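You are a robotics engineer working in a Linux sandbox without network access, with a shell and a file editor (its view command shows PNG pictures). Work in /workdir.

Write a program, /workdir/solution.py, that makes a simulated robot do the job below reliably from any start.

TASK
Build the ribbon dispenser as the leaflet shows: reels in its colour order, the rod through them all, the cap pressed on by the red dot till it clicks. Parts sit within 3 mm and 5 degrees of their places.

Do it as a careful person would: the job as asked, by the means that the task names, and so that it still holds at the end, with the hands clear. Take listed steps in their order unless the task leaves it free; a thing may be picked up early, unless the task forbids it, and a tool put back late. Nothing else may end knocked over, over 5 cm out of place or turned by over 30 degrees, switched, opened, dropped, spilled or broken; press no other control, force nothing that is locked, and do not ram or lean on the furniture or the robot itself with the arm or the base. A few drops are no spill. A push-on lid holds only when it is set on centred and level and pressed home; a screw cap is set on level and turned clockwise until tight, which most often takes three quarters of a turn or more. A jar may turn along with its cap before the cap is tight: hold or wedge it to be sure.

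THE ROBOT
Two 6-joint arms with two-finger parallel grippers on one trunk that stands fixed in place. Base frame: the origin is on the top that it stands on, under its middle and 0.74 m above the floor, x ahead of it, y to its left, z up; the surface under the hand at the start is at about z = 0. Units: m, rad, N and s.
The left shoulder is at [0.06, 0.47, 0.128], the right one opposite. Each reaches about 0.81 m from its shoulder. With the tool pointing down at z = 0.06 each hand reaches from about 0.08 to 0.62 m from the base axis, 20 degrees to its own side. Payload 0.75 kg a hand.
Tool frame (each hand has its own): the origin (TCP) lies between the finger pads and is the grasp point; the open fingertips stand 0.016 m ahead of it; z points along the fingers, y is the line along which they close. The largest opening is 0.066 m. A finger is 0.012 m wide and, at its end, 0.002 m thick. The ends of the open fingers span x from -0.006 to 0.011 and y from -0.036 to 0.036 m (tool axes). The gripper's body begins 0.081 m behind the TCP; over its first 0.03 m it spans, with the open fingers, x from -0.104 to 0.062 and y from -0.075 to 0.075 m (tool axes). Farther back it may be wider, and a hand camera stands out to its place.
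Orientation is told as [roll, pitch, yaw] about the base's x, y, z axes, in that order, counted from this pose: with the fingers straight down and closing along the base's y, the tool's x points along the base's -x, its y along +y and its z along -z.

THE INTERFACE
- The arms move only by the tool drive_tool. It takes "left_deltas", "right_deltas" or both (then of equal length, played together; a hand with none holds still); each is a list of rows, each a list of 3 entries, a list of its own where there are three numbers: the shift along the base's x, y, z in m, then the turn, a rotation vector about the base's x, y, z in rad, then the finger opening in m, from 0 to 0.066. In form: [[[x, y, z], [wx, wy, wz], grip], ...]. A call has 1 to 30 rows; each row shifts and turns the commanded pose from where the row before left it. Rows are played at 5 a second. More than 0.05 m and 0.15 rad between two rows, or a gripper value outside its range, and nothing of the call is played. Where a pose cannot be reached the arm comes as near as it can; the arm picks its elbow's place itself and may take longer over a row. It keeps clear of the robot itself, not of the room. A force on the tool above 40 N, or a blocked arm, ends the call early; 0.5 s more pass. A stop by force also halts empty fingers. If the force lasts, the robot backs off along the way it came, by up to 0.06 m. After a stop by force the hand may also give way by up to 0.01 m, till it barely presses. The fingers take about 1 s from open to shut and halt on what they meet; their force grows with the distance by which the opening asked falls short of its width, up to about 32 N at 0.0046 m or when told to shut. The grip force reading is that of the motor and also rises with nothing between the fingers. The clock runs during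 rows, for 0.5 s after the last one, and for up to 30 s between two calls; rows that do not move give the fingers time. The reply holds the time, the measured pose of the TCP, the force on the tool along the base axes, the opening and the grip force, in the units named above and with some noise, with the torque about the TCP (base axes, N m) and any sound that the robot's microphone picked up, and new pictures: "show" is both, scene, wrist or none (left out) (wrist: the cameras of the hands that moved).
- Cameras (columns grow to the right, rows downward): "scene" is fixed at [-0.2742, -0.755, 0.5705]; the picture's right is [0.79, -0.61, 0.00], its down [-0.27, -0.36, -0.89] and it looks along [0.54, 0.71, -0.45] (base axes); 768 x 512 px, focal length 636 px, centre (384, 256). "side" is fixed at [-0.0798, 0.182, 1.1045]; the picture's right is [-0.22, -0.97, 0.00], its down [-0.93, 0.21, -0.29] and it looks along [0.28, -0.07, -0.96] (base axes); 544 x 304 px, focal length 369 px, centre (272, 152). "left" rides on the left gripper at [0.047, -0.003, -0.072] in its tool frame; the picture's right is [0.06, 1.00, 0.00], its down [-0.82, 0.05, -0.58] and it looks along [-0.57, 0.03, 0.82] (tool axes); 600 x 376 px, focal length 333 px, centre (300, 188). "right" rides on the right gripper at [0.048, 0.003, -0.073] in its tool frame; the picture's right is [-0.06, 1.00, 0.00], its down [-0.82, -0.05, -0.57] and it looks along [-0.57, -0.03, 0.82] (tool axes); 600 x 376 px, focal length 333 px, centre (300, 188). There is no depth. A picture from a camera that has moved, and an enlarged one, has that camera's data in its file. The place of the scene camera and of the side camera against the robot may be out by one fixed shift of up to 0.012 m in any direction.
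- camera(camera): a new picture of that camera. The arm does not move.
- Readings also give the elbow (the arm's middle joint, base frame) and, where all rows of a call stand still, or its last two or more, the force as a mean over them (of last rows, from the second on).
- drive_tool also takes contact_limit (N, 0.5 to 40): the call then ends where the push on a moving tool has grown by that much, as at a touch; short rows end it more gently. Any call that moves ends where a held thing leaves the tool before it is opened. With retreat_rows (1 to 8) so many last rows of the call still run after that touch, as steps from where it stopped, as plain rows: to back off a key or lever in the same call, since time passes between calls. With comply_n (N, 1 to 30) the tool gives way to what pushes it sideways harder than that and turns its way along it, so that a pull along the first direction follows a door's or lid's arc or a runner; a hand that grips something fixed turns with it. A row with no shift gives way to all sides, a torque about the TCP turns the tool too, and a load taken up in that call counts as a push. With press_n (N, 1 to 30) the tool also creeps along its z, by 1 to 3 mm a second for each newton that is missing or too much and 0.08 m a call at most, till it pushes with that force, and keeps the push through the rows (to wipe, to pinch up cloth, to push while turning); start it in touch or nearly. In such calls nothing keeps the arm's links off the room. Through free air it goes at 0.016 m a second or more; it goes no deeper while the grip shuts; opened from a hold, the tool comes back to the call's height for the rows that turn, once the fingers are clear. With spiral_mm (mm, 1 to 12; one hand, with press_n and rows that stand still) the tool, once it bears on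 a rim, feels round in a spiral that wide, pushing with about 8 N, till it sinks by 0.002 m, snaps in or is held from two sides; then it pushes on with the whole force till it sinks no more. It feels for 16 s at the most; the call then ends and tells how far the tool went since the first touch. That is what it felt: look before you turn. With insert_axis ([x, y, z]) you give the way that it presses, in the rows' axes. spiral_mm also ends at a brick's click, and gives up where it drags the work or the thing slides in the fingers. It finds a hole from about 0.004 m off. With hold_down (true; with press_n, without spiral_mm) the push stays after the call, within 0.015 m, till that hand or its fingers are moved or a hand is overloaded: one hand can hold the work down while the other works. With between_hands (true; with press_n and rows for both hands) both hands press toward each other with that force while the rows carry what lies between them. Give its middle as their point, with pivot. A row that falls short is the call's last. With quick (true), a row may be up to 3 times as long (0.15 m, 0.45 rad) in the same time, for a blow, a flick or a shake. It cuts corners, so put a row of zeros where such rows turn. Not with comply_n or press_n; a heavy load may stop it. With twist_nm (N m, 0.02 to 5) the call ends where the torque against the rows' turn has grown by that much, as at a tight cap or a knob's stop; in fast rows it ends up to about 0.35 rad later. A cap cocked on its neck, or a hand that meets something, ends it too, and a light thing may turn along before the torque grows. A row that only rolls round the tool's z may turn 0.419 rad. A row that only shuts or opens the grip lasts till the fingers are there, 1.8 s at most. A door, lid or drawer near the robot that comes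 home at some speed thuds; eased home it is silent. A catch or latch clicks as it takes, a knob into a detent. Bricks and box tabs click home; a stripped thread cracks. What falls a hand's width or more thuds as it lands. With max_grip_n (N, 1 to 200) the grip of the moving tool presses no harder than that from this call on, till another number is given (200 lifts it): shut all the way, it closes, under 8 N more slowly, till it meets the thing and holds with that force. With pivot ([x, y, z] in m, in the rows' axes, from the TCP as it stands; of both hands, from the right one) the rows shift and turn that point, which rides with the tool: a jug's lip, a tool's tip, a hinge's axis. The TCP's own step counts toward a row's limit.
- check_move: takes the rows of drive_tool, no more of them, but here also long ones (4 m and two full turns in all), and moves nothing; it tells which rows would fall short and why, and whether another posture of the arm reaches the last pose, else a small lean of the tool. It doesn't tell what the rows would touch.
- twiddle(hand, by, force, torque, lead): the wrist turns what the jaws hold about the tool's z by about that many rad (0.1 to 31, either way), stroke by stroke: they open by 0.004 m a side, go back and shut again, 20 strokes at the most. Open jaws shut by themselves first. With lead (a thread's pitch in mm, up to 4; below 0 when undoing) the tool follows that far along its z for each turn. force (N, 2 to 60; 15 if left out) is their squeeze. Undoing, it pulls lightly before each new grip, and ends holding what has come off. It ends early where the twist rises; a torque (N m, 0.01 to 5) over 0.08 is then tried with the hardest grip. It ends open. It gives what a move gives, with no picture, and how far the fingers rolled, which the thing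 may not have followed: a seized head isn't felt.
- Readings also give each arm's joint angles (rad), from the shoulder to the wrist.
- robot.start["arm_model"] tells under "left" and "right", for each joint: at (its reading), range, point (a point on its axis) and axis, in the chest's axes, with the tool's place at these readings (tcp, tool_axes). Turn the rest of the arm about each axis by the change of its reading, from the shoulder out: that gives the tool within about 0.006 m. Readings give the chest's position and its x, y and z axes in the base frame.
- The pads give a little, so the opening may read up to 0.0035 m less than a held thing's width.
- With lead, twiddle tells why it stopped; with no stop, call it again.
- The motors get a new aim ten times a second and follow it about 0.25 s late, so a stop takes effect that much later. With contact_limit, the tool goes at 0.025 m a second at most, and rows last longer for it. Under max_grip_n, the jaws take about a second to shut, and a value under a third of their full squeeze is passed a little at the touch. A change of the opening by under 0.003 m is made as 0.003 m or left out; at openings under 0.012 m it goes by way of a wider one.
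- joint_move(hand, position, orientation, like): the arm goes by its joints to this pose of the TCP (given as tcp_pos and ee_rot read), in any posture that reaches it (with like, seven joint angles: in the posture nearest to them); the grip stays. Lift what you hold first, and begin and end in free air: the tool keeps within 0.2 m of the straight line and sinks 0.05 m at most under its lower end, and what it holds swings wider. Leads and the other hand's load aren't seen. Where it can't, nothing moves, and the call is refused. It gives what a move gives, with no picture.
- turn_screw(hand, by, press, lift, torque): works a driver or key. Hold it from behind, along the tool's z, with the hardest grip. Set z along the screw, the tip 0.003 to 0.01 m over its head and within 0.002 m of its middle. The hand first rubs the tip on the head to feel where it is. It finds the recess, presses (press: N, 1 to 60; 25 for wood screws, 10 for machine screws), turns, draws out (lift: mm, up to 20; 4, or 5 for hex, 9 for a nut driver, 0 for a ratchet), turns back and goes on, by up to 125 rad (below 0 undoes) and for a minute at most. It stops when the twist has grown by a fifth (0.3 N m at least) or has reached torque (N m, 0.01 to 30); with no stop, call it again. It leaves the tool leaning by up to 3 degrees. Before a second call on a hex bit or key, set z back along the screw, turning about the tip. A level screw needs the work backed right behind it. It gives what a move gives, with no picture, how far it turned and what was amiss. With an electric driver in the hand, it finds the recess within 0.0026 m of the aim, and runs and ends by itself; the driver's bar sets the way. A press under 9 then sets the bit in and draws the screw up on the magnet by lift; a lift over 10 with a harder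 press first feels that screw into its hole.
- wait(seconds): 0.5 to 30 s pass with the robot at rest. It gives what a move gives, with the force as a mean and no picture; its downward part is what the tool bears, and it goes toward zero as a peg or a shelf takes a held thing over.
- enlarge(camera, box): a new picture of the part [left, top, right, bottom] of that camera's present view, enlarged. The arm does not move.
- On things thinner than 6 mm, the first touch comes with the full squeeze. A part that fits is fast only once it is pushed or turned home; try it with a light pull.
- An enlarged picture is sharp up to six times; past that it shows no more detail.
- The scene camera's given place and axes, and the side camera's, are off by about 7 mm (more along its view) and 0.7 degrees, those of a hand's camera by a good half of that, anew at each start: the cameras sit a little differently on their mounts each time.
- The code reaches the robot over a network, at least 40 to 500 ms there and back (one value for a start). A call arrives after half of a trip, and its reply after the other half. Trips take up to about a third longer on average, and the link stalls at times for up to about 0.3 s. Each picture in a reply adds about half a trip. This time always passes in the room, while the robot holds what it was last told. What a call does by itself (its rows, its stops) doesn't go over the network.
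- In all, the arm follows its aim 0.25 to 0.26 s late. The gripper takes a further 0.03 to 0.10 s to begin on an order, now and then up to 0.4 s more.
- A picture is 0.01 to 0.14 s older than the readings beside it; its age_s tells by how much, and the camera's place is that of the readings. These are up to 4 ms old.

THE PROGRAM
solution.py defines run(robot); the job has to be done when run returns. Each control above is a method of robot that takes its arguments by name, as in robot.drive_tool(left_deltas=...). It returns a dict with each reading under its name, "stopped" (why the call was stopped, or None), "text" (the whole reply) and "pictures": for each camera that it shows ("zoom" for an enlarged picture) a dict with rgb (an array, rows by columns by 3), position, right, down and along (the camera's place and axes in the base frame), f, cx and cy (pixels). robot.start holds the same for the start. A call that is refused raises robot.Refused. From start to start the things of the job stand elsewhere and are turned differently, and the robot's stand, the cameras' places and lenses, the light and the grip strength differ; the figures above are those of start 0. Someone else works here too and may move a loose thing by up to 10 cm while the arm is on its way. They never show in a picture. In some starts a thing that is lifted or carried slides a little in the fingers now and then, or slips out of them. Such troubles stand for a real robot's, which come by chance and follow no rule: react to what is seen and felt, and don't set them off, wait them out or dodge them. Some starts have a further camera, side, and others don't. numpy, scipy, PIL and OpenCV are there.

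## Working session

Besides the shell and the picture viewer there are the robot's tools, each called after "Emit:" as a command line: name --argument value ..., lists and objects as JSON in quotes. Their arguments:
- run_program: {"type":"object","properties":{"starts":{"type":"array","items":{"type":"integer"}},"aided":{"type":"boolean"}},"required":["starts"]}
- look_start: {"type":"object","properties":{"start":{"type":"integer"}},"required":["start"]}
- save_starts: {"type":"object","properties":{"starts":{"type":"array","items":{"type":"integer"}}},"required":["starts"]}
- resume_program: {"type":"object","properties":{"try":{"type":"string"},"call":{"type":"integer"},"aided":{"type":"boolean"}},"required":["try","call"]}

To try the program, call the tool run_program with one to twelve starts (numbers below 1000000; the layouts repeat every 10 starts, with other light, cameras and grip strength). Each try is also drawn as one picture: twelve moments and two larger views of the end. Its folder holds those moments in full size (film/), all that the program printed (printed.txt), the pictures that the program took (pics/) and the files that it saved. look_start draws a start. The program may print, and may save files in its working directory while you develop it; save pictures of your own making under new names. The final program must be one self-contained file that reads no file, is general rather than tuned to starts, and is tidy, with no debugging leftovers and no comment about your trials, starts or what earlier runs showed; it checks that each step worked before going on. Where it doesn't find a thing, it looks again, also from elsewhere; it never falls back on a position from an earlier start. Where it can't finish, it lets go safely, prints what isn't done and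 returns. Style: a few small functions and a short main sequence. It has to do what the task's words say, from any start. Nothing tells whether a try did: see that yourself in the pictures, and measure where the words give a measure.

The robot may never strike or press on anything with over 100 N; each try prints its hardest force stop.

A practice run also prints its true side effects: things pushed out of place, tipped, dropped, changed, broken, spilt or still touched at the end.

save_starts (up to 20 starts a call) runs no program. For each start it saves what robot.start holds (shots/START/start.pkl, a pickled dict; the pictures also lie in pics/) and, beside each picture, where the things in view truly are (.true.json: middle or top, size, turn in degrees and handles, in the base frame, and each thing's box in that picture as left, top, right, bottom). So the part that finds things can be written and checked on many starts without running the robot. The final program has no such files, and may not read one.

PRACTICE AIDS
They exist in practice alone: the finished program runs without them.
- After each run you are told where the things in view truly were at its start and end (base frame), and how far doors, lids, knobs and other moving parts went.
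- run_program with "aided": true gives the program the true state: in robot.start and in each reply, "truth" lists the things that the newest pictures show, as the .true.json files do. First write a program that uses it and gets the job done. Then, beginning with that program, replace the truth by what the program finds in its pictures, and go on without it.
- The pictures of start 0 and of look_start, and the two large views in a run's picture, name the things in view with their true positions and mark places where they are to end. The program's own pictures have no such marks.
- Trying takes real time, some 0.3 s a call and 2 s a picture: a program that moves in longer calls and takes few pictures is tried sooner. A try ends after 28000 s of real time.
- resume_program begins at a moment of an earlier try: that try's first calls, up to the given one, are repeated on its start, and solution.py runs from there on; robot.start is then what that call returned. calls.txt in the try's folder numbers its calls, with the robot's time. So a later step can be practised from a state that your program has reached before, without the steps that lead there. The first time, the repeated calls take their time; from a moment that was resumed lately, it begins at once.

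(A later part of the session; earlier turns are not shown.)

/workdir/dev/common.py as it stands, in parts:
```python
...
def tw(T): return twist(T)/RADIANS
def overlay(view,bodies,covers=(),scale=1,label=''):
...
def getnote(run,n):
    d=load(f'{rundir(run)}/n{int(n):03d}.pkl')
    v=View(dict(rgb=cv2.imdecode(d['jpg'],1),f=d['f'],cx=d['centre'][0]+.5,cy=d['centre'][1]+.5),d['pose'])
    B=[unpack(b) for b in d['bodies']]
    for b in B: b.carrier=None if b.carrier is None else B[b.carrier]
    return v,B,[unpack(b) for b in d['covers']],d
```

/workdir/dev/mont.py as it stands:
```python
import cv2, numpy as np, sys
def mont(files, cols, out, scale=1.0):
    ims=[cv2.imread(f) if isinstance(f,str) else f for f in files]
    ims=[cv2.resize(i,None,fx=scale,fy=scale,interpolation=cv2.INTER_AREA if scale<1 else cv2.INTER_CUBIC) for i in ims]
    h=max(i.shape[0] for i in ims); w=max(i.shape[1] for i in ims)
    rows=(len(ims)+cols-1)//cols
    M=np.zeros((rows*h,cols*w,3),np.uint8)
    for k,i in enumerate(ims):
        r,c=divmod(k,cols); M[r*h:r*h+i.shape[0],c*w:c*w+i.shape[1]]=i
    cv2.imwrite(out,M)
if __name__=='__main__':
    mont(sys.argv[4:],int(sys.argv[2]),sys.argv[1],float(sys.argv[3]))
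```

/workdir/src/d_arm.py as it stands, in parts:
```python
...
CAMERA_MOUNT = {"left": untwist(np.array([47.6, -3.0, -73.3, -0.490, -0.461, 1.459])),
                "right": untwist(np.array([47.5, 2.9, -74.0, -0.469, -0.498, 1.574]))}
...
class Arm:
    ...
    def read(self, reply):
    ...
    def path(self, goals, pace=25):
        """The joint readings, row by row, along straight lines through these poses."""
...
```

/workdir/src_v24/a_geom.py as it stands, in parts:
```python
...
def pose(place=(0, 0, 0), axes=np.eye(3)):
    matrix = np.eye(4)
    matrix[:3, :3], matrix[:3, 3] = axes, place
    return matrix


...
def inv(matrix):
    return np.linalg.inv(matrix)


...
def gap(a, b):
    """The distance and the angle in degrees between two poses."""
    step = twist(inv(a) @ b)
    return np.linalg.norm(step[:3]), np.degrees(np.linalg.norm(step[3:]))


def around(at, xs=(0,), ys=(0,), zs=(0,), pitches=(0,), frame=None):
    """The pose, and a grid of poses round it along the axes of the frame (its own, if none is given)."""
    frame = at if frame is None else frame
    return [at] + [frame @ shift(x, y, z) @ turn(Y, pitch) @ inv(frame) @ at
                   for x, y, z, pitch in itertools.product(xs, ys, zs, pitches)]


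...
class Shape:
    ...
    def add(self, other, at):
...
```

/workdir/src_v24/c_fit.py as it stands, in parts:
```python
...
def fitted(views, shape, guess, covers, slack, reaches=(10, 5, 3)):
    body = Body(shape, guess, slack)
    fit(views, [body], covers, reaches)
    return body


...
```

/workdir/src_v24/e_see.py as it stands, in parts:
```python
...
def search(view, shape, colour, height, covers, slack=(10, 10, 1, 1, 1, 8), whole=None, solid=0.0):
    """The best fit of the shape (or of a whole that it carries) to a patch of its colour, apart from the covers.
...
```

```bash
cd /workdir; awk '/STEP 7/,0' runs/041_start402/log.txt | grep -E "TEST|TROUBLE|STEP|base|sight|pick |helper|<<|line up|enter|press|back up" | grep -v "   learn" | awk '/STEP 8/,0' | cut -c1-250 | head -14; python dev/show.py 041_start401 2 1 1 29 33 39; cat src/c_fit.py
```

```text
[c368 t663 p98] STEP 8 call 368
[c377 t688 p99] #135 pick cap [ 3.8  1.9  0.5 -0.2 -0.5 -1.5] z 20.4 ['CAP 0.93/85 [ 3.8  1.9  0.5 -0.2 -0.5 -1.5]']
[c384 t701 p99] TEST MOVE base cap [71.7  64.18  0.    0.    0.    0.04]
[c388 t709 p108] #136 sight [-2.   0.  -0.4  0.   0.6 -0.7] ['BASE 0.38/6 [-0.8  0.5  0.4 -0.1  0.2 -0.6]', 'CHEEK 0.18/7', 'CHEEK 0.50/83', 'REEL 0.48/38', 'REEL 0.28/108', 'REEL 0.37/134', 'REEL 0.50/131']
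[c388 t709 p108] TROUBLE cap the base is not where it was
[c411 t763 p123] #137 base ['None 0.49/637 [-2.6  6.9  2.1  0.   6.2 -2.8]']
[c414 t782 p134] #138 base ['None 0.49/550 [ -0.8   5.9 -11.9   4.    6.9   1.4]']
[c417 t798 p146] #139 base ['None 0.53/444 [-2.7 -0.1 -1.  -0.9 -0.8 -0.1]']
[c420 t815 p146] #140 base []
[c423 t820 p162] #141 base ['None 0.51/422 [  6.  -12.7  -4.   -7.5  -6.9   3.6]']
[c426 t840 p178] #142 base ['None 0.49/610 [-5.1  0.3 -4.9 -0.4  0.3 -0.5]']
[c426 t840 p178] TROUBLE cap the base is not found
[c431 t863 p193] #143 base ['None 0.49/552 [-1.9  0.1  0.9  0.6  0.7  0.3]']
[c434 t882 p207] #144 base ['None 0.48/538 [-1.3 -3.1 -0.9  4.3  0.5 -3.9]']


# ---------------------------------------------------------------- fitting shapes to pictures

class Body:
    """A shape at a pose. A fit may move it by about its slack (mm and degrees, own axes), and with its carrier."""

    def __init__(self, shape, at, slack=None, carrier=None):
        self.shape, self.pose, self.guess, self.slack, self.carrier = shape, at, at, slack, carrier
        self.match, self.seen, self.doubt = 0.0, 0.0, None


class View:
    """A picture and the pose of its camera (x to the right, y down, z ahead)."""

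    def __init__(self, picture, at):
        self.pose, self.rgb = at, picture["rgb"]
        self.image = cv2.GaussianBlur(np.sqrt(self.rgb.astype(np.float32) + 4) * 16, (0, 0), 0.8)
        self.f, self.centre = picture["f"], np.array([picture["cx"], picture["cy"]]) - 0.5
        self.size = np.array(self.rgb.shape[1::-1])

    def project(self, points):
        local = carry(inv(self.pose), points)
        return self.f * local[..., :2] / np.maximum(local[..., 2:], 1e-3) + self.centre

    def inside(self, pixels, margin=0):
        return np.all((pixels >= margin) & (pixels <= self.size - 1 - margin), axis=-1)

    def sample(self, pixels, image=None):
        pixels = pixels.astype(np.float32)
        image = self.image if image is None else image
        return cv2.remap(image, pixels[..., 0], pixels[..., 1], cv2.INTER_LINEAR, borderMode=cv2.BORDER_REPLICATE)


def visible_edges(view, body, bodies):
    """The body's edge points that the view shows: their own coordinates, pixel normals and pixel lengths."""
    dots = body.shape.dots
    to_eye = unit(carry(inv(body.pose), view.pose[:3, 3]) - dots[:, :3])
    front, other = (dots[:, 6:9] * to_eye).sum(1), (dots[:, 9:12] * to_eye).sum(1)
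    dots = dots[np.where(dots[:, 12] > 0, front * other < 0, np.maximum(front, other) > 0.03)]
    dots = dots[view.inside(view.project(carry(body.pose, dots[:, :3])), 3)]
    dots = dots[~hidden(view.pose[:3, 3], carry(body.pose, dots[:, :3]), bodies)]
    pixels = view.project(carry(body.pose, dots[:, :3]))
    along = view.project(carry(body.pose, dots[:, :3] + dots[:, 3:6] * dots[:, 13:])) - pixels
    return dots[:, :3], unit(along[:, ::-1] * [1, -1]), np.linalg.norm(along, axis=1)


def edge_candidates(view, pixels, normals, reach):
    """The four strongest colour steps along each normal, as offsets in pixels and strengths."""
    steps = np.arange(-reach - 1, reach + 1.01, 0.5)
    line = pixels[:, None] + steps[None, :, None] * normals[:, None]
    side = normals[:, None, ::-1] * [1, -1]
    colours = sum(view.sample(line + k * side) for k in (-1.5, 0, 1.5)) / 3
    slope = np.linalg.norm(colours[:, 2:] - colours[:, :-2], axis=2)
    before, here, after = slope[:, :-2], slope[:, 1:-1], slope[:, 2:]
    strength = np.where((here >= before) & (here > after), here, 0)
    offset = steps[2:-2] + 0.25 * (before - after) / np.minimum(before - 2 * here + after, -1e-6)
    best = np.argsort(-strength, axis=1)[:, :4]
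    return np.take_along_axis(offset, best, 1), np.take_along_axis(strength, best, 1)


class Trace:
    """The edge points of one body in one view, with the places where the picture may show them."""

    def __init__(self, view, body, bodies, reach):
        self.view, self.body = view, body
        self.points, self.normals, length = visible_edges(view, body, bodies)
        self.share = np.minimum(length / 4, 1)
        if len(self.points):
            self.pixels = view.project(carry(body.pose, self.points))
            self.offsets, strength = edge_candidates(view, self.pixels, self.normals, reach)
            self.trust = np.clip(strength - 1.5, 0, None) ** 2 / (strength ** 2 + 25)

    def misses(self, spread):
        """How far the likeliest colour step lies from each edge point, and how much it counts."""
        moved = ((self.view.project(carry(self.body.pose, self.points)) - self.pixels) * self.normals).sum(1)
        misses = self.offsets - moved[:, None]
        weights = self.trust * np.exp(-0.5 * (misses / spread) ** 2)
        rows, best = np.arange(len(misses)), weights.argmax(1)
        return misses[rows, best], weights[rows, best]

    def slopes(self, mover):
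        """The pixels by which the edge points move along their normals as that body moves."""
        if mover not in (self.body, self.body.carrier):
            return np.zeros((len(self.points), 6))
        world = carry(self.body.pose, self.points)
        local = carry(inv(self.view.pose), world)
        pull = np.c_[self.normals, -(self.normals * local[:, :2]).sum(1) / local[:, 2]] * self.view.f / local[:, 2:]
        pull = pull @ self.view.pose[:3, :3].T @ mover.pose[:3, :3]
        return np.c_[pull, np.cross(carry(inv(mover.pose), world), pull)]


def fit(views, bodies, covers, reaches=(10, 5, 3)):
    """Move the bodies until their edges lie on those in the pictures."""
    stiffness = np.concatenate([body.slack * RADIANS for body in bodies]) ** -2.0
    for reach in reaches:
        traces = [Trace(view, body, [*bodies, *covers], reach) for view in views for body in bodies]
        traces = [trace for trace in traces if len(trace.points)]
        for spread in reach * np.array([0.6, 0.5, 0.4, 0.3, 0.25, 0.25]):
            normal = np.diag(stiffness)
            right = -stiffness * np.concatenate([twist(inv(body.guess) @ body.pose) for body in bodies])
            for trace in traces:
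                misses, weights = trace.misses(spread)
                slopes = np.hstack([trace.slopes(body) for body in bodies])
                weighted = slopes.T * weights * trace.share / spread ** 2
                normal, right = normal + weighted @ slopes, right + weighted @ misses
            for body, step in zip(bodies, np.linalg.solve(normal, right).reshape(-1, 6)):
                motion = body.pose @ untwist(step) @ inv(body.pose)
                body.pose = motion @ body.pose
                for load in (other for other in bodies if other.carrier is body):
                    load.pose, load.guess = motion @ load.pose, motion @ load.guess
    for body, doubt in zip(bodies, np.sqrt(np.diag(np.linalg.inv(normal))).reshape(-1, 6)):
        own = [trace for trace in traces if trace.body is body]
        body.doubt, body.seen = doubt, sum(trace.share.sum() for trace in own)
        body.match = sum(trace.share @ np.minimum(3 * trace.misses(1.0)[1], 1) for trace in own) / max(body.seen, 1)


def fitted(views, shape, guess, covers, slack, reaches=(10, 5, 3)):
    body = Body(shape, guess, slack)
    fit(views, [body], covers, reaches)
    return body


def merit(body):
    return body.match * body.seen ** 0.25


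def best_fit(views, shape, guesses, covers, slack, good=0.9):
    """Fit from the first guess and, unless that fits well, from the others: one of those must do clearly better."""
    body = fitted(views, shape, guesses[0], covers, slack)
    if body.match > good:
        return body
    rival = max((fitted(views, shape, guess, covers, slack) for guess in guesses[1:]), key=merit)
    return rival if merit(rival) > 1.05 * merit(body) and rival.match > body.match else body


def apart(body, covers):
    return all(gap(body.pose, cover.pose)[0] > 20 for cover in covers)


def scatter_fit(view, shape, at, covers, spread):
    """Fit a thing that may have tumbled by about this much, from ever closer scatters round the best fit so far."""
    middle, random = pose(shape.dots[:, :3].mean(axis=0)), np.random.default_rng(0)
    body = Body(shape, at)
    for share in (1, 1, 0.5, 0.25):
        steps = random.normal(size=(50, 6)) * share * RADIANS * spread
        rivals = [fitted([view], shape, body.pose @ middle @ untwist(step) @ inv(middle), covers,
                         0.5 + np.divide(spread, 2), (16, 10, 5, 3)) for step in steps]
        body = max([body, *(rival for rival in rivals if apart(rival, covers))], key=merit)
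    return body
```

View /workdir/dev/m1.png

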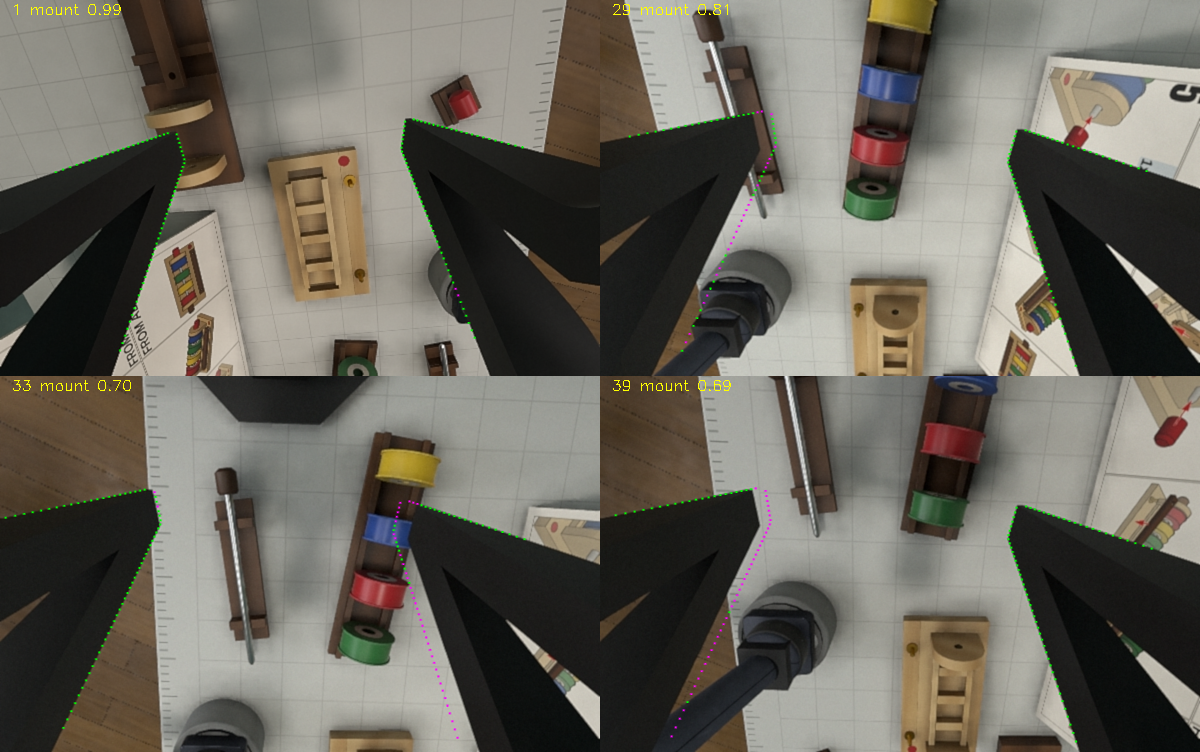

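```bash
cd /workdir; cat dev/common.py; grep -n "def around" -A10 src/a_geom.py; cat src/e_see.py
```

```text
import sys,pickle,glob,os
sys.path.insert(0,'/workdir/dev')
from mont import mont
for _f in sorted(glob.glob('/workdir/src/[a-y]_*.py')): exec(compile(open(_f).read(),_f,'exec'),globals())
np.set_printoptions(precision=2,suppress=True,linewidth=190)
def load(f): return pickle.load(open(f,'rb'))
def note(*a): pass
say=print
def campose(p):
    R=np.c_[p['right'],p['down'],p['along']]; u,_,v=np.linalg.svd(R); return pose(np.array(p['position'])*1e3,u@v)
def tw(T): return twist(T)/RADIANS
def overlay(view,bodies,covers=(),scale=1,label=''):
    im=cv2.resize(np.ascontiguousarray(view.rgb[...,::-1]),None,fx=scale,fy=scale,interpolation=cv2.INTER_CUBIC)
    for b in bodies:
        t=Trace(view,b,[*bodies,*covers],3)
        if not len(t.points): continue
        m,w=t.misses(1.0)
        for p,ww in zip(t.pixels,w):
            q=((p+0.5)*scale-0.5)*16
            cv2.circle(im,(int(q[0]),int(q[1])),8,(0,255,0) if ww>0.15 else (255,0,255),-1,cv2.LINE_AA,4)
    cv2.putText(im,label,(3,14),0,0.5,(0,255,255),1)
    return im
def unpack(d):
    b=Body(None,None); b.__dict__.update(d)
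    if isinstance(d['shape'],str): b.name=d['shape']; b.shape=globals()[d['shape']]
    else: b.name='?'; b.shape=Shape(); b.shape.__dict__.update(d['shape'])
    return b
def rundir(r): return r if os.path.isdir(r) else sorted(glob.glob(f'/workdir/runs/{r}*'))[-1]
def getnote(run,n):
    d=load(f'{rundir(run)}/n{int(n):03d}.pkl')
    v=View(dict(rgb=cv2.imdecode(d['jpg'],1),f=d['f'],cx=d['centre'][0]+.5,cy=d['centre'][1]+.5),d['pose'])
    B=[unpack(b) for b in d['bodies']]
    for b in B: b.carrier=None if b.carrier is None else B[b.carrier]
    return v,B,[unpack(b) for b in d['covers']],d
70:def around(at, xs=(0,), ys=(0,), zs=(0,), pitches=(0,), frame=None):
71-    """The pose, and a grid of poses round it along the axes of the frame (its own, if none is given)."""
72-    frame = at if frame is None else frame
73-    return [at] + [frame @ shift(x, y, z) @ turn(Y, pitch) @ inv(frame) @ at
74-                   for x, y, z, pitch in itertools.product(xs, ys, zs, pitches)]
75-
76-
77-def heading(matrix):
78-    return np.degrees(np.arctan2(matrix[1, 0], matrix[0, 0]))
79-
80-


# ---------------------------------------------------------------- finding things by colour and outline

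HUES = {"red": (-2, 10, 0.35), "dark": (19, 10.5, 0.13), "pale": (34.5, 6.5, 0.18),
        "yellow": (48, 8, 0.35), "green": (128, 25, 0.2), "blue": (223, 15, 0.3)}
TABLE = np.mgrid[-90:430:5, -520:520:5, :1].reshape(3, -1).T


def colour_mask(view, colour):
    """Where the picture has this colour, with the pale table top taken as white."""
    image = cv2.GaussianBlur(view.rgb.astype(np.float32), (0, 0), 1) + 1
    low, high = image.min(axis=2), image.max(axis=2)
    white = np.median(image[(low > 0.6 * high) & (low >= 0.75 * np.percentile(low, 97))], axis=0)
    hue, saturation, value = cv2.split(cv2.cvtColor(image / white, cv2.COLOR_RGB2HSV))
    middle, width, least = HUES[colour]
    return (np.abs((hue - middle + 180) % 360 - 180) < width) & (saturation > least) & (value > 0.08)


def silhouette(view, bodies):
    mask = np.zeros(view.rgb.shape[:2], np.uint8)
    for body in bodies:
        for corners in body.shape.corners:
            pixels = view.project(carry(body.pose, corners))
            if np.abs(pixels).max() < 1e5:
                cv2.fillConvexPoly(mask, cv2.convexHull(pixels.round().astype(np.int32)), 1)
    return mask > 0


def colour_evidence(view, colour, covers):
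    """+1 where the picture has the colour, -1 where it has not, 0 behind the covers and on its rim."""
    evidence = np.where(colour_mask(view, colour), 1, -1) * ~silhouette(view, covers)
    evidence[[0, -1]] = evidence[:, [0, -1]] = 0
    return evidence.astype(np.float32)


def probes(shape):
    """Points just inside a shape, and points on a wider outline round it."""
    dots = shape.dots[np.linspace(0, len(shape.dots) - 1, 90).astype(int)]
    inner = dots[:, :3] - 2.5 * unit(dots[:, 6:9] + dots[:, 9:12])
    low, high = dots[:, :3].min(axis=0), dots[:, :3].max(axis=0)
    return inner, (dots[:, :3] + 12 * (2 * dots[:, :3] - low - high) / (high - low) * [1, 1, 0.3])[::2]


def colour_guesses(view, shape, evidence, lie):
    """The poses, lying so on the table, at which the shape covers a patch of the colour best: some for each patch."""
    inner, outer = (carry(lie, points) for points in probes(shape))
    patches = cv2.connectedComponents((cv2.dilate(evidence, np.ones((7, 7))) > 0).astype(np.uint8))[1]
    places = TABLE[view.inside(view.project(TABLE + inner.mean(axis=0) * Z))]
    labels = patches[tuple(view.project(places + inner.mean(axis=0) * Z).astype(int).T[::-1])]
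    places, labels = places[labels > 0], labels[labels > 0]
    turns = [turn(Z, yaw) @ shift(*-inner.mean(axis=0)[:2]) for yaw in range(0, 360, 10)] if len(places) else []

    def backing(points):
        return view.sample(view.project(places[:, None] + points), evidence).mean(axis=1)

    scores = np.array([backing(carry(turned, inner)) - 0.5 * backing(carry(turned, outer)) for turned in turns])
    guesses = []
    for label in sorted(set(labels), key=lambda label: -scores[:, labels == label].max())[:4]:
        own, ranked = [], np.where(labels == label, scores, 0)
        for i, j in zip(*np.unravel_index(np.argsort(-ranked, axis=None)[:300], ranked.shape)):
            guess = pose(places[j]) @ turns[i] @ lie
            if ranked[i, j] > 0.4 and len(own) < 8 and all(np.any(np.greater(gap(guess, g), (16, 15))) for g in own):
                own.append(guess)
        guesses += own
    return guesses


def search(view, shape, colour, height, covers, slack=(10, 10, 1, 1, 1, 8), whole=None, solid=0.0):
    """The best fit of the shape (or of a whole that it carries) to a patch of its colour, apart from the covers.
    The colour has to fill the share `solid` of it, which tells a thing from its drawing."""
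    evidence, steps = colour_evidence(view, colour, covers), (-12, -6, 0, 6, 12)

    def likely(body):
        inside = evidence[silhouette(view, [body])]
        return (inside > 0).sum() >= solid * (inside != 0).sum() and apart(body, covers)

    rough = [fitted([view], whole or shape, guess, covers, slack, (16, 10, 5, 3))
             for guess in colour_guesses(view, shape, evidence, shift(z=height))]
    fine = [best_fit([view], body.shape, around(body.pose, steps, steps), covers, slack, good=0.95)
            for body in sorted(filter(likely, rough), key=merit)[-2:]]
    return max(filter(likely, fine), key=merit, default=None)
```

```bash
cd /workdir; cat > /tmp/mnt.py <<'E'
exec(open('/workdir/dev/common.py').read())
import re,time
items=[]
for f in sorted(glob.glob('/workdir/runs/03[3-8]_*/log.txt')+glob.glob('/workdir/runs/041_*/log.txt')+glob.glob('/workdir/runs/02*_*/log.txt')):
    for l in open(f):
        m=re.search(r'#(\d+) mount',l)
        if m and os.path.exists(os.path.dirname(f)+f'/n{int(m[1]):03d}.pkl'): items.append((os.path.dirname(f),int(m[1])))
print(len(items))
def old(view,at,shape):
    guesses = around(at, (-6, -2, 2, 6), (-6, -2, 2, 6), (-5, 5), frame=view.pose)
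    return max((fitted([view], shape, guess, (), (4, 4, 5, 0.4, 0.4, 0.4)) for guess in guesses),key=merit)
def new(view,at,shape):
    guesses = around(at, (-6, 0, 6), (-6, 0, 6), (-14,-7,0,7,14), frame=view.pose)
    return max((fitted([view], shape, guess, (), (4, 4, 5, 0.4, 0.4, 0.4),(24,16,10,5,3)) for guess in guesses),key=merit)
if __name__=='__main__':
  out=[]
  for d,n in items[-150:]:
    v,B,C,_=getnote(d,n); b=B[0]
    # nominal pose of the tool: guess is on the grid, so recover from the mount
    side=min(CAMERA_MOUNT,key=lambda s:gap(v.pose@inv(CAMERA_MOUNT[s]),b.guess)[1])
    at=v.pose@inv(CAMERA_MOUNT[side]); t=time.time(); r=new(v,at,b.shape)
    e=tw(inv(CAMERA_MOUNT[side])@inv(r.pose)@v.pose); out.append(e)
    if r.match<0.93 or abs(r.match-b.match)>0.02 or np.abs(e[:3]).max()>9: print(d[14:],n,side,round(b.match,2),round(r.match,2),e,gap(r.pose,b.pose),round(time.time()-t,1))
  print(np.mean(out,0),np.std(out,0))
E
python /tmp/mnt.py
```

```text
209
035_start3 1 right 0.99 1.0 [ 1.33 -0.39 10.14  0.   -0.61  0.16] (np.float64(0.0033448956657762853), np.float64(0.005737715021892817)) 0.5
038_start713 1 right 0.99 0.99 [ 0.4  -5.64  9.65 -0.22 -0.53  0.19] (np.float64(0.0037473558740672916), np.float64(0.00515538876135684)) 0.5
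041_start401 29 left 0.81 1.0 [ 3.49 -1.67 13.34  0.18  0.17 -0.02] (np.float64(6.740640476965948), np.float64(0.8799430241197947)) 0.5
041_start401 31 left 0.77 0.98 [ 3.29 -1.79 13.41  0.11  0.31  0.02] (np.float64(3.769749752814968), np.float64(0.5617544559166158)) 0.5
041_start401 33 left 0.7 0.99 [ 3.23 -1.68 13.34  0.16  0.35  0.  ] (np.float64(6.954555695760982), np.float64(1.0222488963690155)) 0.5
041_start401 35 left 0.71 0.98 [ 3.41 -1.71 13.41  0.17  0.23 -0.01] (np.float64(4.493303484612817), np.float64(0.6911478451847929)) 0.5
041_start401 37 left 0.71 0.97 [ 3.57 -1.74 13.44  0.15  0.13 -0.02] (np.float64(5.582321062212022), np.float64(0.8317992003488281)) 0.5
041_start401 39 left 0.69 1.0 [ 3.25 -1.76 13.4   0.12  0.33  0.01] (np.float64(4.489529158475719), np.float64(0.5806707096025805)) 0.5
041_start401 41 left 0.79 1.0 [ 3.45 -1.68 13.35  0.18  0.2  -0.02] (np.float64(5.9884433715252), np.float64(0.8039246571848908)) 0.5
041_start401 43 left 0.74 0.98 [ 3.31 -1.78 13.41  0.12  0.3   0.02] (np.float64(4.286613254906745), np.float64(0.5992671916744876)) 0.5
041_start401 45 left 0.69 1.0 [ 3.23 -1.66 13.33  0.17  0.35  0.  ] (np.float64(9.091468571081847), np.float64(1.3343483887020104)) 0.5
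041_start401 47 left 0.71 0.98 [ 3.4  -1.69 13.41  0.18  0.24 -0.01] (np.float64(4.055255770084376), np.float64(0.622695251843984)) 0.5
041_start401 49 left 0.72 0.98 [ 3.55 -1.71 13.43  0.17  0.14 -0.02] (np.float64(2.5016043843410696), np.float64(0.3849744379735075)) 0.5
041_start401 51 left 0.69 1.0 [ 3.29 -1.73 13.4   0.14  0.3   0.01] (np.float64(6.270853594205592), np.float64(0.8434376097192513)) 0.5
041_start401 53 left 0.79 0.99 [ 3.42 -1.68 13.35  0.17  0.22 -0.01] (np.float64(5.469032854563001), np.float64(0.704851920359303)) 0.5
041_start401 55 left 0.75 0.98 [ 3.28 -1.79 13.42  0.12  0.32  0.02] (np.float64(4.979176177102682), np.float64(0.7027137981635525)) 0.5
041_start401 57 left 0.71 0.99 [ 3.22 -1.67 13.33  0.17  0.36  0.01] (np.float64(6.463421934199617), np.float64(0.9500237490763115)) 0.5
041_start401 59 left 0.73 0.99 [ 3.42 -1.7  13.41  0.18  0.23 -0.01] (np.float64(4.087520465370041), np.float64(0.6698912429548438)) 0.5
041_start401 61 left 0.72 0.98 [ 3.59 -1.72 13.42  0.15  0.12 -0.01] (np.float64(2.3254524390057223), np.float64(0.35923377479214713)) 0.6
041_start401 63 left 0.69 1.0 [ 3.28 -1.74 13.4   0.13  0.31  0.01] (np.float64(4.34685229137083), np.float64(0.5591416022072395)) 0.5
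041_start401 65 left 0.78 0.99 [ 3.44 -1.67 13.35  0.18  0.2  -0.02] (np.float64(5.472568208469663), np.float64(0.7091060202476978)) 0.5
041_start401 67 left 0.74 0.97 [ 3.27 -1.78 13.41  0.12  0.32  0.02] (np.float64(4.870460474982257), np.float64(0.6910965427688799)) 0.5
041_start401 69 left 0.7 1.0 [ 3.23 -1.67 13.33  0.17  0.35  0.  ] (np.float64(6.679300020335938), np.float64(0.965131574157234)) 0.5
041_start401 71 left 0.72 1.0 [ 3.43 -1.69 13.41  0.18  0.22 -0.01] (np.float64(6.282920279332773), np.float64(0.9124703605085992)) 0.5
041_start401 73 left 0.72 0.97 [ 3.55 -1.72 13.44  0.16  0.14 -0.02] (np.float64(2.2519692328885035), np.float64(0.37171920976572576)) 0.5
041_start401 75 left 0.68 1.0 [ 3.27 -1.73 13.4   0.14  0.32  0.01] (np.float64(3.937814084109716), np.float64(0.5032901661147396)) 0.5
041_start401 77 left 0.78 0.99 [ 3.42 -1.66 13.35  0.19  0.21 -0.02] (np.float64(5.694964730287979), np.float64(0.7383885023741946)) 0.5
041_start401 79 left 0.75 0.99 [ 3.29 -1.78 13.41  0.12  0.31  0.02] (np.float64(4.298197109793833), np.float64(0.6193103039895841)) 0.5
041_start401 81 left 0.71 0.99 [ 3.22 -1.67 13.33  0.17  0.35  0.01] (np.float64(6.766047115597372), np.float64(0.9789918915936541)) 0.5
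041_start401 83 left 0.72 0.98 [ 3.43 -1.69 13.4   0.18  0.22 -0.01] (np.float64(3.8301592752043274), np.float64(0.5825775398437943)) 0.5
041_start401 85 left 0.73 0.97 [ 3.57 -1.73 13.43  0.15  0.13 -0.01] (np.float64(2.24066448523312), np.float64(0.3656186197208381)) 0.5
041_start401 87 left 0.69 1.0 [ 3.27 -1.73 13.4   0.14  0.32  0.01] (np.float64(3.9242316153181074), np.float64(0.5128621421381707)) 0.5
041_start409 1 right 0.96 0.96 [ 3.78 -1.89 10.36 -0.47 -0.29  0.23] (np.float64(0.003909592098932902), np.float64(0.006176358538113896)) 0.5
[ 0.62 -0.43  3.39 -0.09  0.04  0.04] [2.4  2.19 6.15 0.2  0.33 0.19]
```

```bash
cd /workdir; cat > /tmp/scan.py <<'E'
import glob,re,numpy as np
n=0
for f in sorted(glob.glob('/workdir/runs/0[1-4]*_*/log.txt')):
    s=open(f).read()
    if 'TEST' in s or 'STEP 0' not in s: continue
    n+=1
    for m in re.finditer(r'pick (cheek|\w+ reel|rod|cap|guide bar) \[(.*?)\] z ([\d.]+) \[\'\w+ ([\d.]+)',s):
        v=np.array(m[2].split(),float)
        if np.linalg.norm(v[:2])>16 or float(m[4])<0.7: print(f.split('/')[-2],m[0])
    for m in re.finditer(r'TROUBLE.*(base is not where|not where it was seen).*',s): print(f.split('/')[-2],m[0])
print(n)
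E
python /tmp/scan.py | tail -30
cat > /tmp/sg.py <<'E'
import glob,re,numpy as np
A=[]
for f in sorted(glob.glob('/workdir/runs/03[78]_*/log.txt')+glob.glob('/workdir/runs/040_*/log.txt')):
    prev=None
    for l in open(f):
        m=re.search(r'#(\d+) sight',l)
        if m:
            b=[(k,float(a),float(s)) for k,a,s in re.findall(r"'(\w+) ([\d.]+)/(\d+)",l)]
            tot=sum(s for k,a,s in b); agg=sum(a*s for k,a,s in b)/max(tot,1)
            worst=min([(a,k,s) for k,a,s in b if s>35],default=(1,'',0))
            A.append((agg,tot,worst,f.split('/')[-2],int(m[1])))
print(len(A)); print(np.percentile([a[0] for a in A],[0,0.1,1,5,50]))
for a in sorted(A,key=lambda a:a[0])[:12]: print(a)
print()
for a in sorted(A,key=lambda a:a[2][0])[:16]: print(a)
E
python /tmp/sg.py
```

```text
026_start42 TROUBLE cheek the base is not where it was
026_start48 TROUBLE guide bar the guide bar is not where it was seen
033_start111 pick blue reel [-0.8  6.8  3.2  0.2  1.3  5.2] z 36.6 ['REEL 0.46
033_start111 pick blue reel [ 0.5 -5.  -0.2  0.1 -2.2  9.3] z 37.5 ['REEL 0.56
033_start111 pick blue reel [  2.9  11.1 -15.    0.    0.4  -1.9] z 22.2 ['REEL 0.39
033_start111 pick blue reel [  4.8   9.6 -10.2   0.1   2.7   0.2] z 27.0 ['REEL 0.33
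033_start111 pick blue reel [-14.7 -11.6  -8.7   0.1   0.2   0.2] z 28.9 ['REEL 0.84
033_start111 pick green reel [-7.2  3.5 -0.  -0.   1.7  0.5] z 37.5 ['REEL 0.69
033_start111 pick yellow reel [ 9.7  2.3  5.  -0.1 -0.5 -0.3] z 42.1 ['REEL 0.44
033_start111 TROUBLE blue reel the blue reel is not where it was seen
033_start111 TROUBLE blue reel the base is not where it was
034_start127 pick cheek [ 9.  15.4 -0.7 -0.8 -1.1 -3.4] z 48.5 ['CHEEK 0.60
034_start127 pick cheek [ 4.3  1.7  1.7  1.8 -1.8 -2.1] z 51.3 ['CHEEK 0.68
034_start127 pick cheek [ 4.7  1.7  2.4  1.  -1.8 -1.1] z 51.9 ['CHEEK 0.68
034_start127 pick cheek [ 8.8 14.3 -0.5 -1.2 -1.1 -0.8] z 48.5 ['CHEEK 0.52
034_start127 pick cheek [ 4.6  1.4  2.1  2.1 -2.2 -2.7] z 51.4 ['CHEEK 0.68
034_start213 pick green reel [-16.2  -1.7  -0.1   0.1  -1.4  -1.9] z 37.7 ['REEL 0.33
73
1827
[0.48713755 0.56851995 0.64356525 0.85274468 0.95537906]
(0.48713754646840146, 269.0, (0.36, 'REEL', 201.0), '037_start307', 148)
(0.5668211920529802, 302.0, (0.44, 'REEL', 211.0), '038_start814', 150)
(0.5688778054862843, 401.0, (0.36, 'REEL', 189.0), '037_start305', 172)
(0.5704077253218884, 466.0, (0.39, 'REEL', 62.0), '037_start305', 152)
(0.5762499999999999, 448.0, (0.25, 'REEL', 50.0), '037_start305', 184)
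(0.593217665615142, 317.0, (0.48, 'REEL', 236.0), '038_start814', 146)
(0.6045209580838323, 334.0, (0.49, 'REEL', 223.0), '038_start2117', 154)
(0.6059733333333334, 375.0, (0.54, 'REEL', 306.0), '037_start301', 156)
(0.6210248447204969, 322.0, (0.46, 'REEL', 221.0), '037_start301', 160)
(0.621151832460733, 382.0, (0.52, 'REEL', 281.0), '038_start915', 141)
(0.6212614678899082, 436.0, (0.4, 'REEL', 208.0), '037_start305', 176)
(0.621839762611276, 337.0, (0.56, 'REEL', 284.0), '038_start814', 142)

(0.5762499999999999, 448.0, (0.25, 'REEL', 50.0), '037_start305', 184)
(0.9295907473309608, 562.0, (0.3, 'CHEEK', 38.0), '038_start915', 68)
(0.643521850899743, 389.0, (0.31, 'REEL', 176.0), '038_start915', 149)
(0.765, 900.0, (0.32, 'REEL', 124.0), '038_start1016', 128)
(0.6692603550295857, 338.0, (0.32, 'REEL', 149.0), '038_start6538', 164)
(0.6436887608069165, 347.0, (0.33, 'REEL', 162.0), '038_start713', 169)
(0.6517791411042945, 326.0, (0.35, 'REEL', 155.0), '038_start713', 157)
(0.5688778054862843, 401.0, (0.36, 'REEL', 189.0), '037_start305', 172)
(0.48713754646840146, 269.0, (0.36, 'REEL', 201.0), '037_start307', 148)
(0.9078121137206427, 809.0, (0.38, 'CHEEK', 70.0), '037_start309', 140)
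(0.7375986078886312, 862.0, (0.38, 'REEL', 135.0), '038_start1016', 127)
(0.6274331550802139, 374.0, (0.38, 'REEL', 207.0), '038_start915', 145)
(0.5704077253218884, 466.0, (0.39, 'REEL', 62.0), '037_start305', 152)
(0.6212614678899082, 436.0, (0.4, 'REEL', 208.0), '037_start305', 176)
(0.6227601809954751, 442.0, (0.41, 'REEL', 199.0), '037_start305', 180)
(0.7336363636363636, 319.0, (0.41, 'REEL', 129.0), '037_start308', 157)
```

```bash
cd /workdir; cat > /tmp/sg.py <<'E'
import glob,re,numpy as np
A=[]
for f in sorted(glob.glob('/workdir/runs/03[378]_*/log.txt')+glob.glob('/workdir/runs/040_*/log.txt')+glob.glob('/workdir/runs/02[4-9]_*/log.txt')):
    prev=-5; step=0
    for l in open(f):
        m=re.search(r'STEP (\d+)',l)
        if m: step=int(m[1])
        m=re.search(r'\[c(\d+).*#(\d+) sight',l)
        if m:
            c=int(m[1]); second=c==prev+1; prev=c
            if second: continue
            b=[(k,float(a),float(s)) for k,a,s in re.findall(r"'(\w+) ([\d.]+)/(\d+)",l)]
            tot=sum(s for k,a,s in b); agg=sum(a*s for k,a,s in b)/max(tot,1)
            worst=min([(a,k,s) for k,a,s in b if s>35],default=(1,'',0))
            A.append((round(agg,2),tot,worst,f.split('/')[-2],int(m[2]),step))
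print(len(A)); print(np.percentile([a[0] for a in A],[0,0.1,1,5,50]))
seen=set()
for a in sorted(A,key=lambda a:a[0])[:120]:
    if (a[3],a[5]) not in seen: print(a); seen.add((a[3],a[5]))
    if len(seen)>16: break
E
python /tmp/sg.py
```

```text
3524
[0.34    0.73523 0.8223  0.87    0.95   ]
(0.34, 247.0, (0.35, 'BASE', 236.0), '033_start111', 65, 2)
(0.62, 191.0, (0.62, 'BASE', 191.0), '026_start42', 18, 0)
(0.68, 242.0, (0.61, 'BASE', 198.0), '037_start303', 19, 1)
(0.74, 816.0, (0.24, 'CHEEK', 75.0), '029_start106', 125, 6)
(0.74, 862.0, (0.38, 'REEL', 135.0), '038_start1016', 127, 6)
(0.75, 930.0, (0.33, 'REEL', 134.0), '029_start106', 126, 7)
(0.76, 236.0, (0.73, 'BASE', 206.0), '033_start108', 44, 2)
(0.77, 247.0, (0.74, 'BASE', 199.0), '029_start108', 45, 2)
(0.77, 900.0, (0.32, 'REEL', 124.0), '038_start1016', 128, 7)
(0.79, 173.0, (0.45, 'REEL', 42.0), '026_start42', 107, 5)
(0.79, 238.0, (0.77, 'BASE', 202.0), '026_start44', 46, 2)
(0.79, 190.0, (0.73, 'REEL', 56.0), '026_start48', 73, 5)
(0.79, 313.0, (0.74, 'BASE', 239.0), '033_start108', 25, 1)
(0.79, 188.0, (0.64, 'REEL', 56.0), '033_start108', 84, 5)
(0.79, 224.0, (0.79, 'BASE', 224.0), '038_start915', 16, 0)
(0.8, 472.0, (0.65, 'BASE', 154.0), '033_start108', 160, 9)
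(0.8, 270.0, (0.74, 'BASE', 195.0), '033_start128', 31, 1)
```

```bash
cd /workdir; grep -E "#(18|19|21|23) " runs/037_start303/log.txt | cut -c1-200; grep -E "#(125|126|127|128|129|130) " runs/038_start1016/log.txt | cut -c1-260; python - <<'E'
exec(open('/workdir/dev/common.py').read())
ims=[]
for r,n in (('037_start303',19),('037_start303',21),('038_start1016',127),('038_start1016',120)):
    v,B,C,d=getnote(r,n); ims.append(overlay(v,B,C,1,f'{r} {n}'))
cv2.imwrite('/workdir/dev/m1.png',np.vstack([np.hstack(ims[:2]),np.hstack(ims[2:])]))
E
```

```text
[c53 t104 p11] #18 pick cheek [ 3.9  6.7  0.3  0.1  0.4 -1.2] z 49.4 ['CHEEK 0.88/178 [ 3.9  1.7  0.4  0.1  0.4 -1.2]']
[c64 t127 p13] #19 sight [ 0.7  0.3  0.1  0.2 -0.2 -0.1] ['BASE 0.61/198 [ 0.  0.  0.  0.  0. -0.]', 'CHEEK 0.98/44']
[c64 t127 p18] #21 measure cheek [  4.9   0.2 -24.2  -0.7   3.9   3.1] ['CHEEK 0.91/201 [ 2.1  0.2 -1.4 -1.  -9.   3. ]']
[c67 t138 p18] #23 measure cheek [-0.1  0.  -0.1 -0.3  0.2 -0.2] ['CHEEK 0.93/208 [-0.1  0.  -0.1 -0.3  0.2 -0.2]']
[c322 t490 p67] #125 sight [ 0.   0.  -1.2 -0.1 -0.  -0. ] ['BASE 0.96/215 [ 0.1  0.5  0.9  0.2  0.1 -0.1]', 'CHEEK 0.98/44', 'CHEEK 0.97/72', 'REEL 0.93/118', 'REEL 0.97/133', 'REEL 0.96/137', 'REEL 0.92/111']
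[c324 t492 p76] #126 sight [ 0.2  0.4 -0.7  0.1 -0.1  0. ] ['BASE 0.96/217 [ 0.1  0.1  0.1  0.1 -0.   0. ]', 'CHEEK 0.98/45', 'CHEEK 0.96/72', 'REEL 0.93/112', 'REEL 0.97/137', 'REEL 0.42/136', 'REEL 0.93/111']
[c326 t503 p84] #127 sight [ 2.2  0.3  0.4 -0.1  1.4 -0.5] ['BASE 0.83/232 [ 0.1  0.3  0.4  0.2 -0.7  0.4]', 'CHEEK 0.97/45', 'CHEEK 0.90/70', 'REEL 0.91/122', 'REEL 0.51/136', 'REEL 0.38/135', 'REEL 0.86/122']
[c331 t519 p94] #128 sight [-2.  -2.9 -3.2 -0.4  0.7  0. ] ['BASE 0.95/225 [-1.2 -0.5 -0.7  0.  -1.1  0.8]', 'CHEEK 0.98/44', 'CHEEK 0.90/69', 'REEL 0.96/111', 'REEL 0.75/143', 'REEL 0.32/124', 'REEL 0.66/130', 'ROD 0.56/54']
[c332 t519 p94] #129 sight [-1.7  1.4  1.5  0.6 -0.3  0. ] ['BASE 0.92/177 [-1.7  1.4  1.5  0.6 -0.3  0. ]', 'CHEEK 0.98/107', 'CHEEK 0.84/26', 'REEL 0.98/138', 'REEL 0.89/124', 'REEL 0.69/96', 'REEL 0.52/90', 'ROD 0.92/132']
[c332 t519 p95] #130 measure rod [ 4.7 -0.1 -6.9 -0.3 -4.1  0.5] ['ROD 0.81/189 [ 4.7 -0.1 -6.9 -0.3 -4.1  0.5]']
```

View /workdir/dev/m1.png

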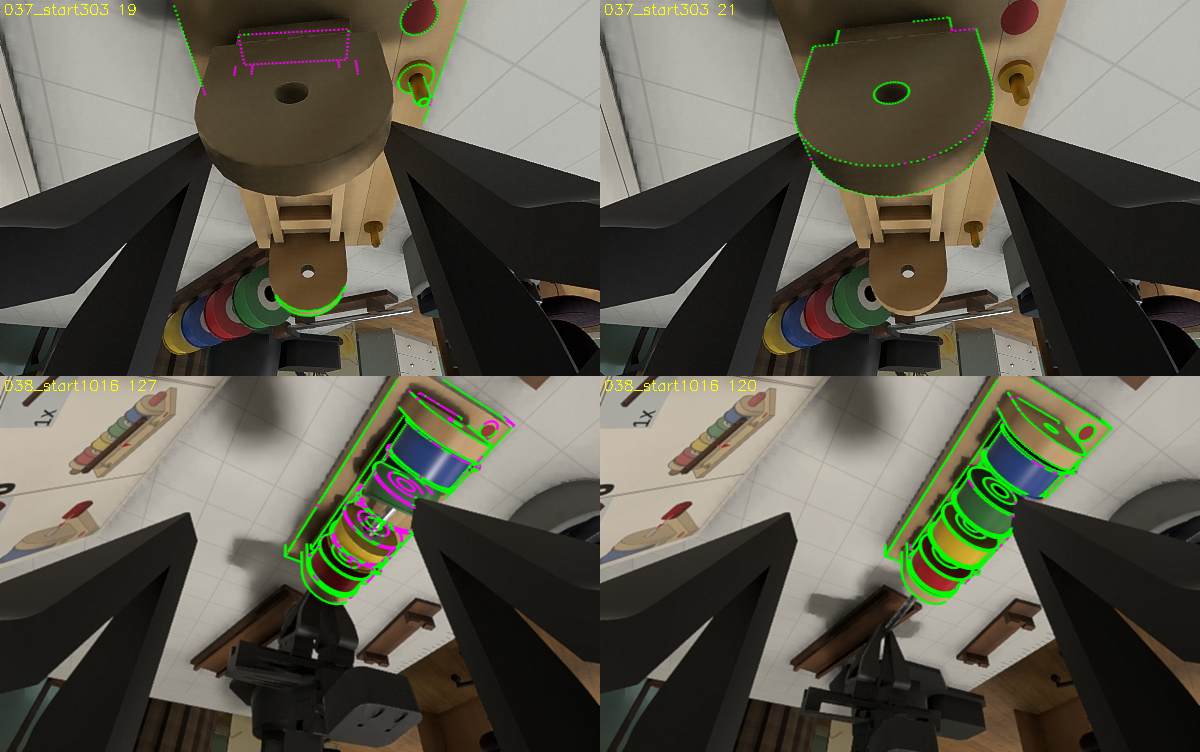

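```bash
cd /workdir; awk '/STEP 6/,/STEP 8/' runs/038_start1016/log.txt | grep -E "line up|enter|slide|\] rod|grip|TROUBLE|measure" | cut -c1-170; python - <<'E'
exec(open('/workdir/dev/common.py').read())
ims=[]
for n in (124,125,126,127,128):
    v,B,C,d=getnote('038_start1016',n); ims.append(cv2.resize(np.ascontiguousarray(v.rgb[10:290,270:520,::-1]),None,fx=1.6,fy=1.6,interpolation=cv2.INTER_CUBIC))
v,B,C,d=getnote('038_start1016',129); ims.append(cv2.resize(np.ascontiguousarray(v.rgb[:,132:468,::-1]),ims[0].shape[1::-1]))
cv2.imwrite('/workdir/dev/m1.png',np.vstack([np.hstack(ims[:3]),np.hstack(ims[3:])]))
E
```

```text
[c277 t434 p60] grip 6.7 [ 0.07  0.39  0.13 -0.16 -0.09 -0.05]
[c286 t449 p61] #96 measure rod [ 1.9 -0.   3.1  0.   1.   0.1] ['ROD 0.96/161 [ 1.9 -0.   3.1  0.   1.   0.1]']
[c286 t449 p61] #97 measure rod [ 1.9 -0.   3.1  0.   1.   0.1] ['ROD 0.96/161 [ 1.9 -0.   3.1  0.   1.   0.1]']
[c289 t452 p61] #100 measure rod [ 1.  -0.1  0.2 -0.  -0.5  0.1] ['ROD 0.94/159 [ 1.  -0.1  0.2 -0.  -0.5  0.1]']
[c289 t452 p62] #101 measure rod [ 1.  -0.1  0.2 -0.  -0.5  0.1] ['ROD 0.94/159 [ 1.  -0.1  0.2 -0.  -0.5  0.1]']
[c289 t452 p62] line up rod [-222.    0.    0.] [ 0.53  2.05  0.95 -0.1  -0.26 -0.34] in hand [  48.14   -0.13  -10.06   -0.27 -164.52    0.04]
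[c292 t455 p62] #104 measure rod [ 0.5 -0.   0.3 -0.   0.4  0. ] ['ROD 0.95/156 [ 0.5 -0.   0.3 -0.   0.4  0. ]']
[c292 t455 p62] #105 measure rod [ 0.5 -0.   0.3 -0.   0.4  0. ] ['ROD 0.95/156 [ 0.5 -0.   0.3 -0.   0.4  0. ]']
[c292 t455 p62] line up rod [-222.    0.    0.] [ 0.44 -0.24  0.47  0.09  0.7   0.03] in hand [  47.63   -0.15  -10.19   -0.3  -164.09    0.04]
[c296 t459 p63] #108 measure rod [-0.8 -0.  -0.  -0.   0.1 -0. ] ['ROD 0.96/146 [-0.8 -0.  -0.  -0.   0.1 -0. ]']
[c296 t459 p63] #109 measure rod [-0.8 -0.  -0.  -0.   0.1 -0. ] ['ROD 0.96/146 [-0.8 -0.  -0.  -0.   0.1 -0. ]']
[c296 t459 p63] line up rod [-190.    0.    0.] [-0.93 -1.21  0.31  0.19  0.14  0.36] in hand [  48.37   -0.16  -10.39   -0.29 -163.94    0.04]
[c301 t465 p63] #112 measure rod [-2.  -0.1  0.6  0.  -0.   0. ] ['ROD 0.94/148 [-2.  -0.1  0.6  0.  -0.   0. ]']
[c301 t465 p63] #113 measure rod [-2.  -0.1  0.6  0.  -0.   0. ] ['ROD 0.94/148 [-2.  -0.1  0.6  0.  -0.   0. ]']
[c301 t465 p63] line up rod [-190.    0.    0.] [-2.62 -1.04  0.77  0.28 -0.22  0.24] in hand [  50.11   -0.24  -11.49   -0.35 -163.95    0.05]
[c306 t470 p64] #116 measure rod [-0.4 -0.  -0.5 -0.  -0.3  0. ] ['ROD 0.98/146 [-0.4 -0.  -0.5 -0.  -0.3  0. ]']
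[c306 t470 p64] #117 measure rod [-0.4 -0.  -0.5 -0.  -0.3  0. ] ['ROD 0.98/146 [-0.4 -0.  -0.5 -0.  -0.3  0. ]']
[c306 t470 p64] line up rod [-190.    0.    0.] [-0.13  2.25 -0.48  0.08  0.05 -0.5 ] in hand [  50.63   -0.27  -11.12   -0.41 -164.2     0.06]
[c307 t473 p64] enter rod [-176.79    1.2    -0.8     0.13   -0.08   -0.32] [ 0.  -0.2 -3.6]
[c308 t473 p64] entered rod [-176.82    1.59   -0.8     0.13   -0.08   -0.31] in hand [  50.63   -0.27  -11.12   -0.41 -164.2     0.06]
[c309 t475 p64] slide -176.82 [-176.34    0.97    0.9    -0.08    0.13    0.13] [ 2.  -2.4 -1.9]
[c311 t478 p65] slide -162.94 [-162.29   -0.35    0.78    0.06    0.22   -0.04] [ 2.  -0.4 -0.9]
[c313 t480 p65] slide -149.05 [-148.9    -0.12    0.04    0.11    0.23   -0.26] [ 0.   0.4 -3.3]
[c315 t483 p66] slide -135.17 [-134.52   -0.31    0.18    0.03    0.19   -0.3 ] [-2.5  0.2 -1.8]
[c317 t485 p66] slide -121.28 [-121.67   -0.      0.62    0.08    0.38    0.33] [ 0.2  2.4 -1.8]
[c319 t488 p66] slide -107.4 [-106.61   -0.62    0.56    0.01    0.31   -0.06] [ 0.8 -1.9 -0.2]
[c321 t490 p67] slide -93.51 [-93.01   0.37   0.72  -0.02   0.23  -0.29] [-1.2  0.7 -0.4]
[c323 t492 p67] slide -79.63 [-79.6   -0.07   0.97  -0.02   0.4    0.13] [-2.8  0.2  0.3]
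[c325 t503 p76] slide -65.74 [-65.21   0.37   1.46   0.01   0.25  -0.03] [ 0.5 -1.6  1.1]
[c332 t519 p95] #130 measure rod [ 4.7 -0.1 -6.9 -0.3 -4.1  0.5] ['ROD 0.81/189 [ 4.7 -0.1 -6.9 -0.3 -4.1  0.5]']
[c332 t519 p95] #131 measure rod [ 4.7 -0.1 -6.9 -0.3 -4.1  0.5] ['ROD 0.81/189 [ 4.7 -0.1 -6.9 -0.3 -4.1  0.5]']
[c332 t519 p95] rod [-62.83  -1.51  -5.46  -0.25  -3.86   1.04]
[c338 t540 p95] grip 18.4 [-0.24 -0.74 -0.03 -0.16  0.2   0.08]
[c339 t542 p95] slide -62.83 [-63.88  -0.56   0.38  -0.11   0.42   0.13] [-0.9  0.2 -0.3]
[c341 t544 p96] slide -47.91 [-47.18   0.67   0.15   0.15   0.43  -0.19] [ 1.7 -5.2  0.3]
[c343 t555 p104] slide -33.0 [-33.49  -0.33   0.95   0.11   0.26  -0.15] [-1.7  0.7 -3.6]
[c346 t565 p122] line up rod [-30.   0.   0.] [ 0.57  0.21  0.45 -0.1  -0.11  0.09] in hand [ -13.87    0.75    5.11   -0.07 -160.2    -0.24]
[c347 t576 p122] enter rod [-18.55   1.05   0.49   0.44  -0.14  -0.51] [1.1 2.6 1.4]
[c348 t576 p131] entered rod [-18.55   1.14   0.49   0.44  -0.14  -0.54] in hand [ -13.87    0.75    5.11   -0.07 -160.2    -0.24]
[c349 t588 p131] slide -18.55 [-18.26   0.81   0.49   0.17  -0.1   -0.12] [ 0.7 -1.4  0.6]
[c351 t599 p141] slide -9.52 [-9.74  0.19  0.56  0.16 -0.16  0.48] [-1.3  4.4 -1.3]
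[c353 t610 p150] slide -0.5 [-2.69 -0.25 -0.4  -0.04  0.11  0.2 ] [-1.8  9.2 -0.9]
[c354 t610 p159] TROUBLE snag
[c355 t621 p159] slide -14.72 [-12.62   0.36   0.52  -0.02   0.3    0.04] [ 1.3 -0.6  0.4]
[c357 t632 p168] slide -0.5 [ 0.21  0.21  0.66  0.35  0.66 -0.1 ] [-1.2  6.  -0.3]
```

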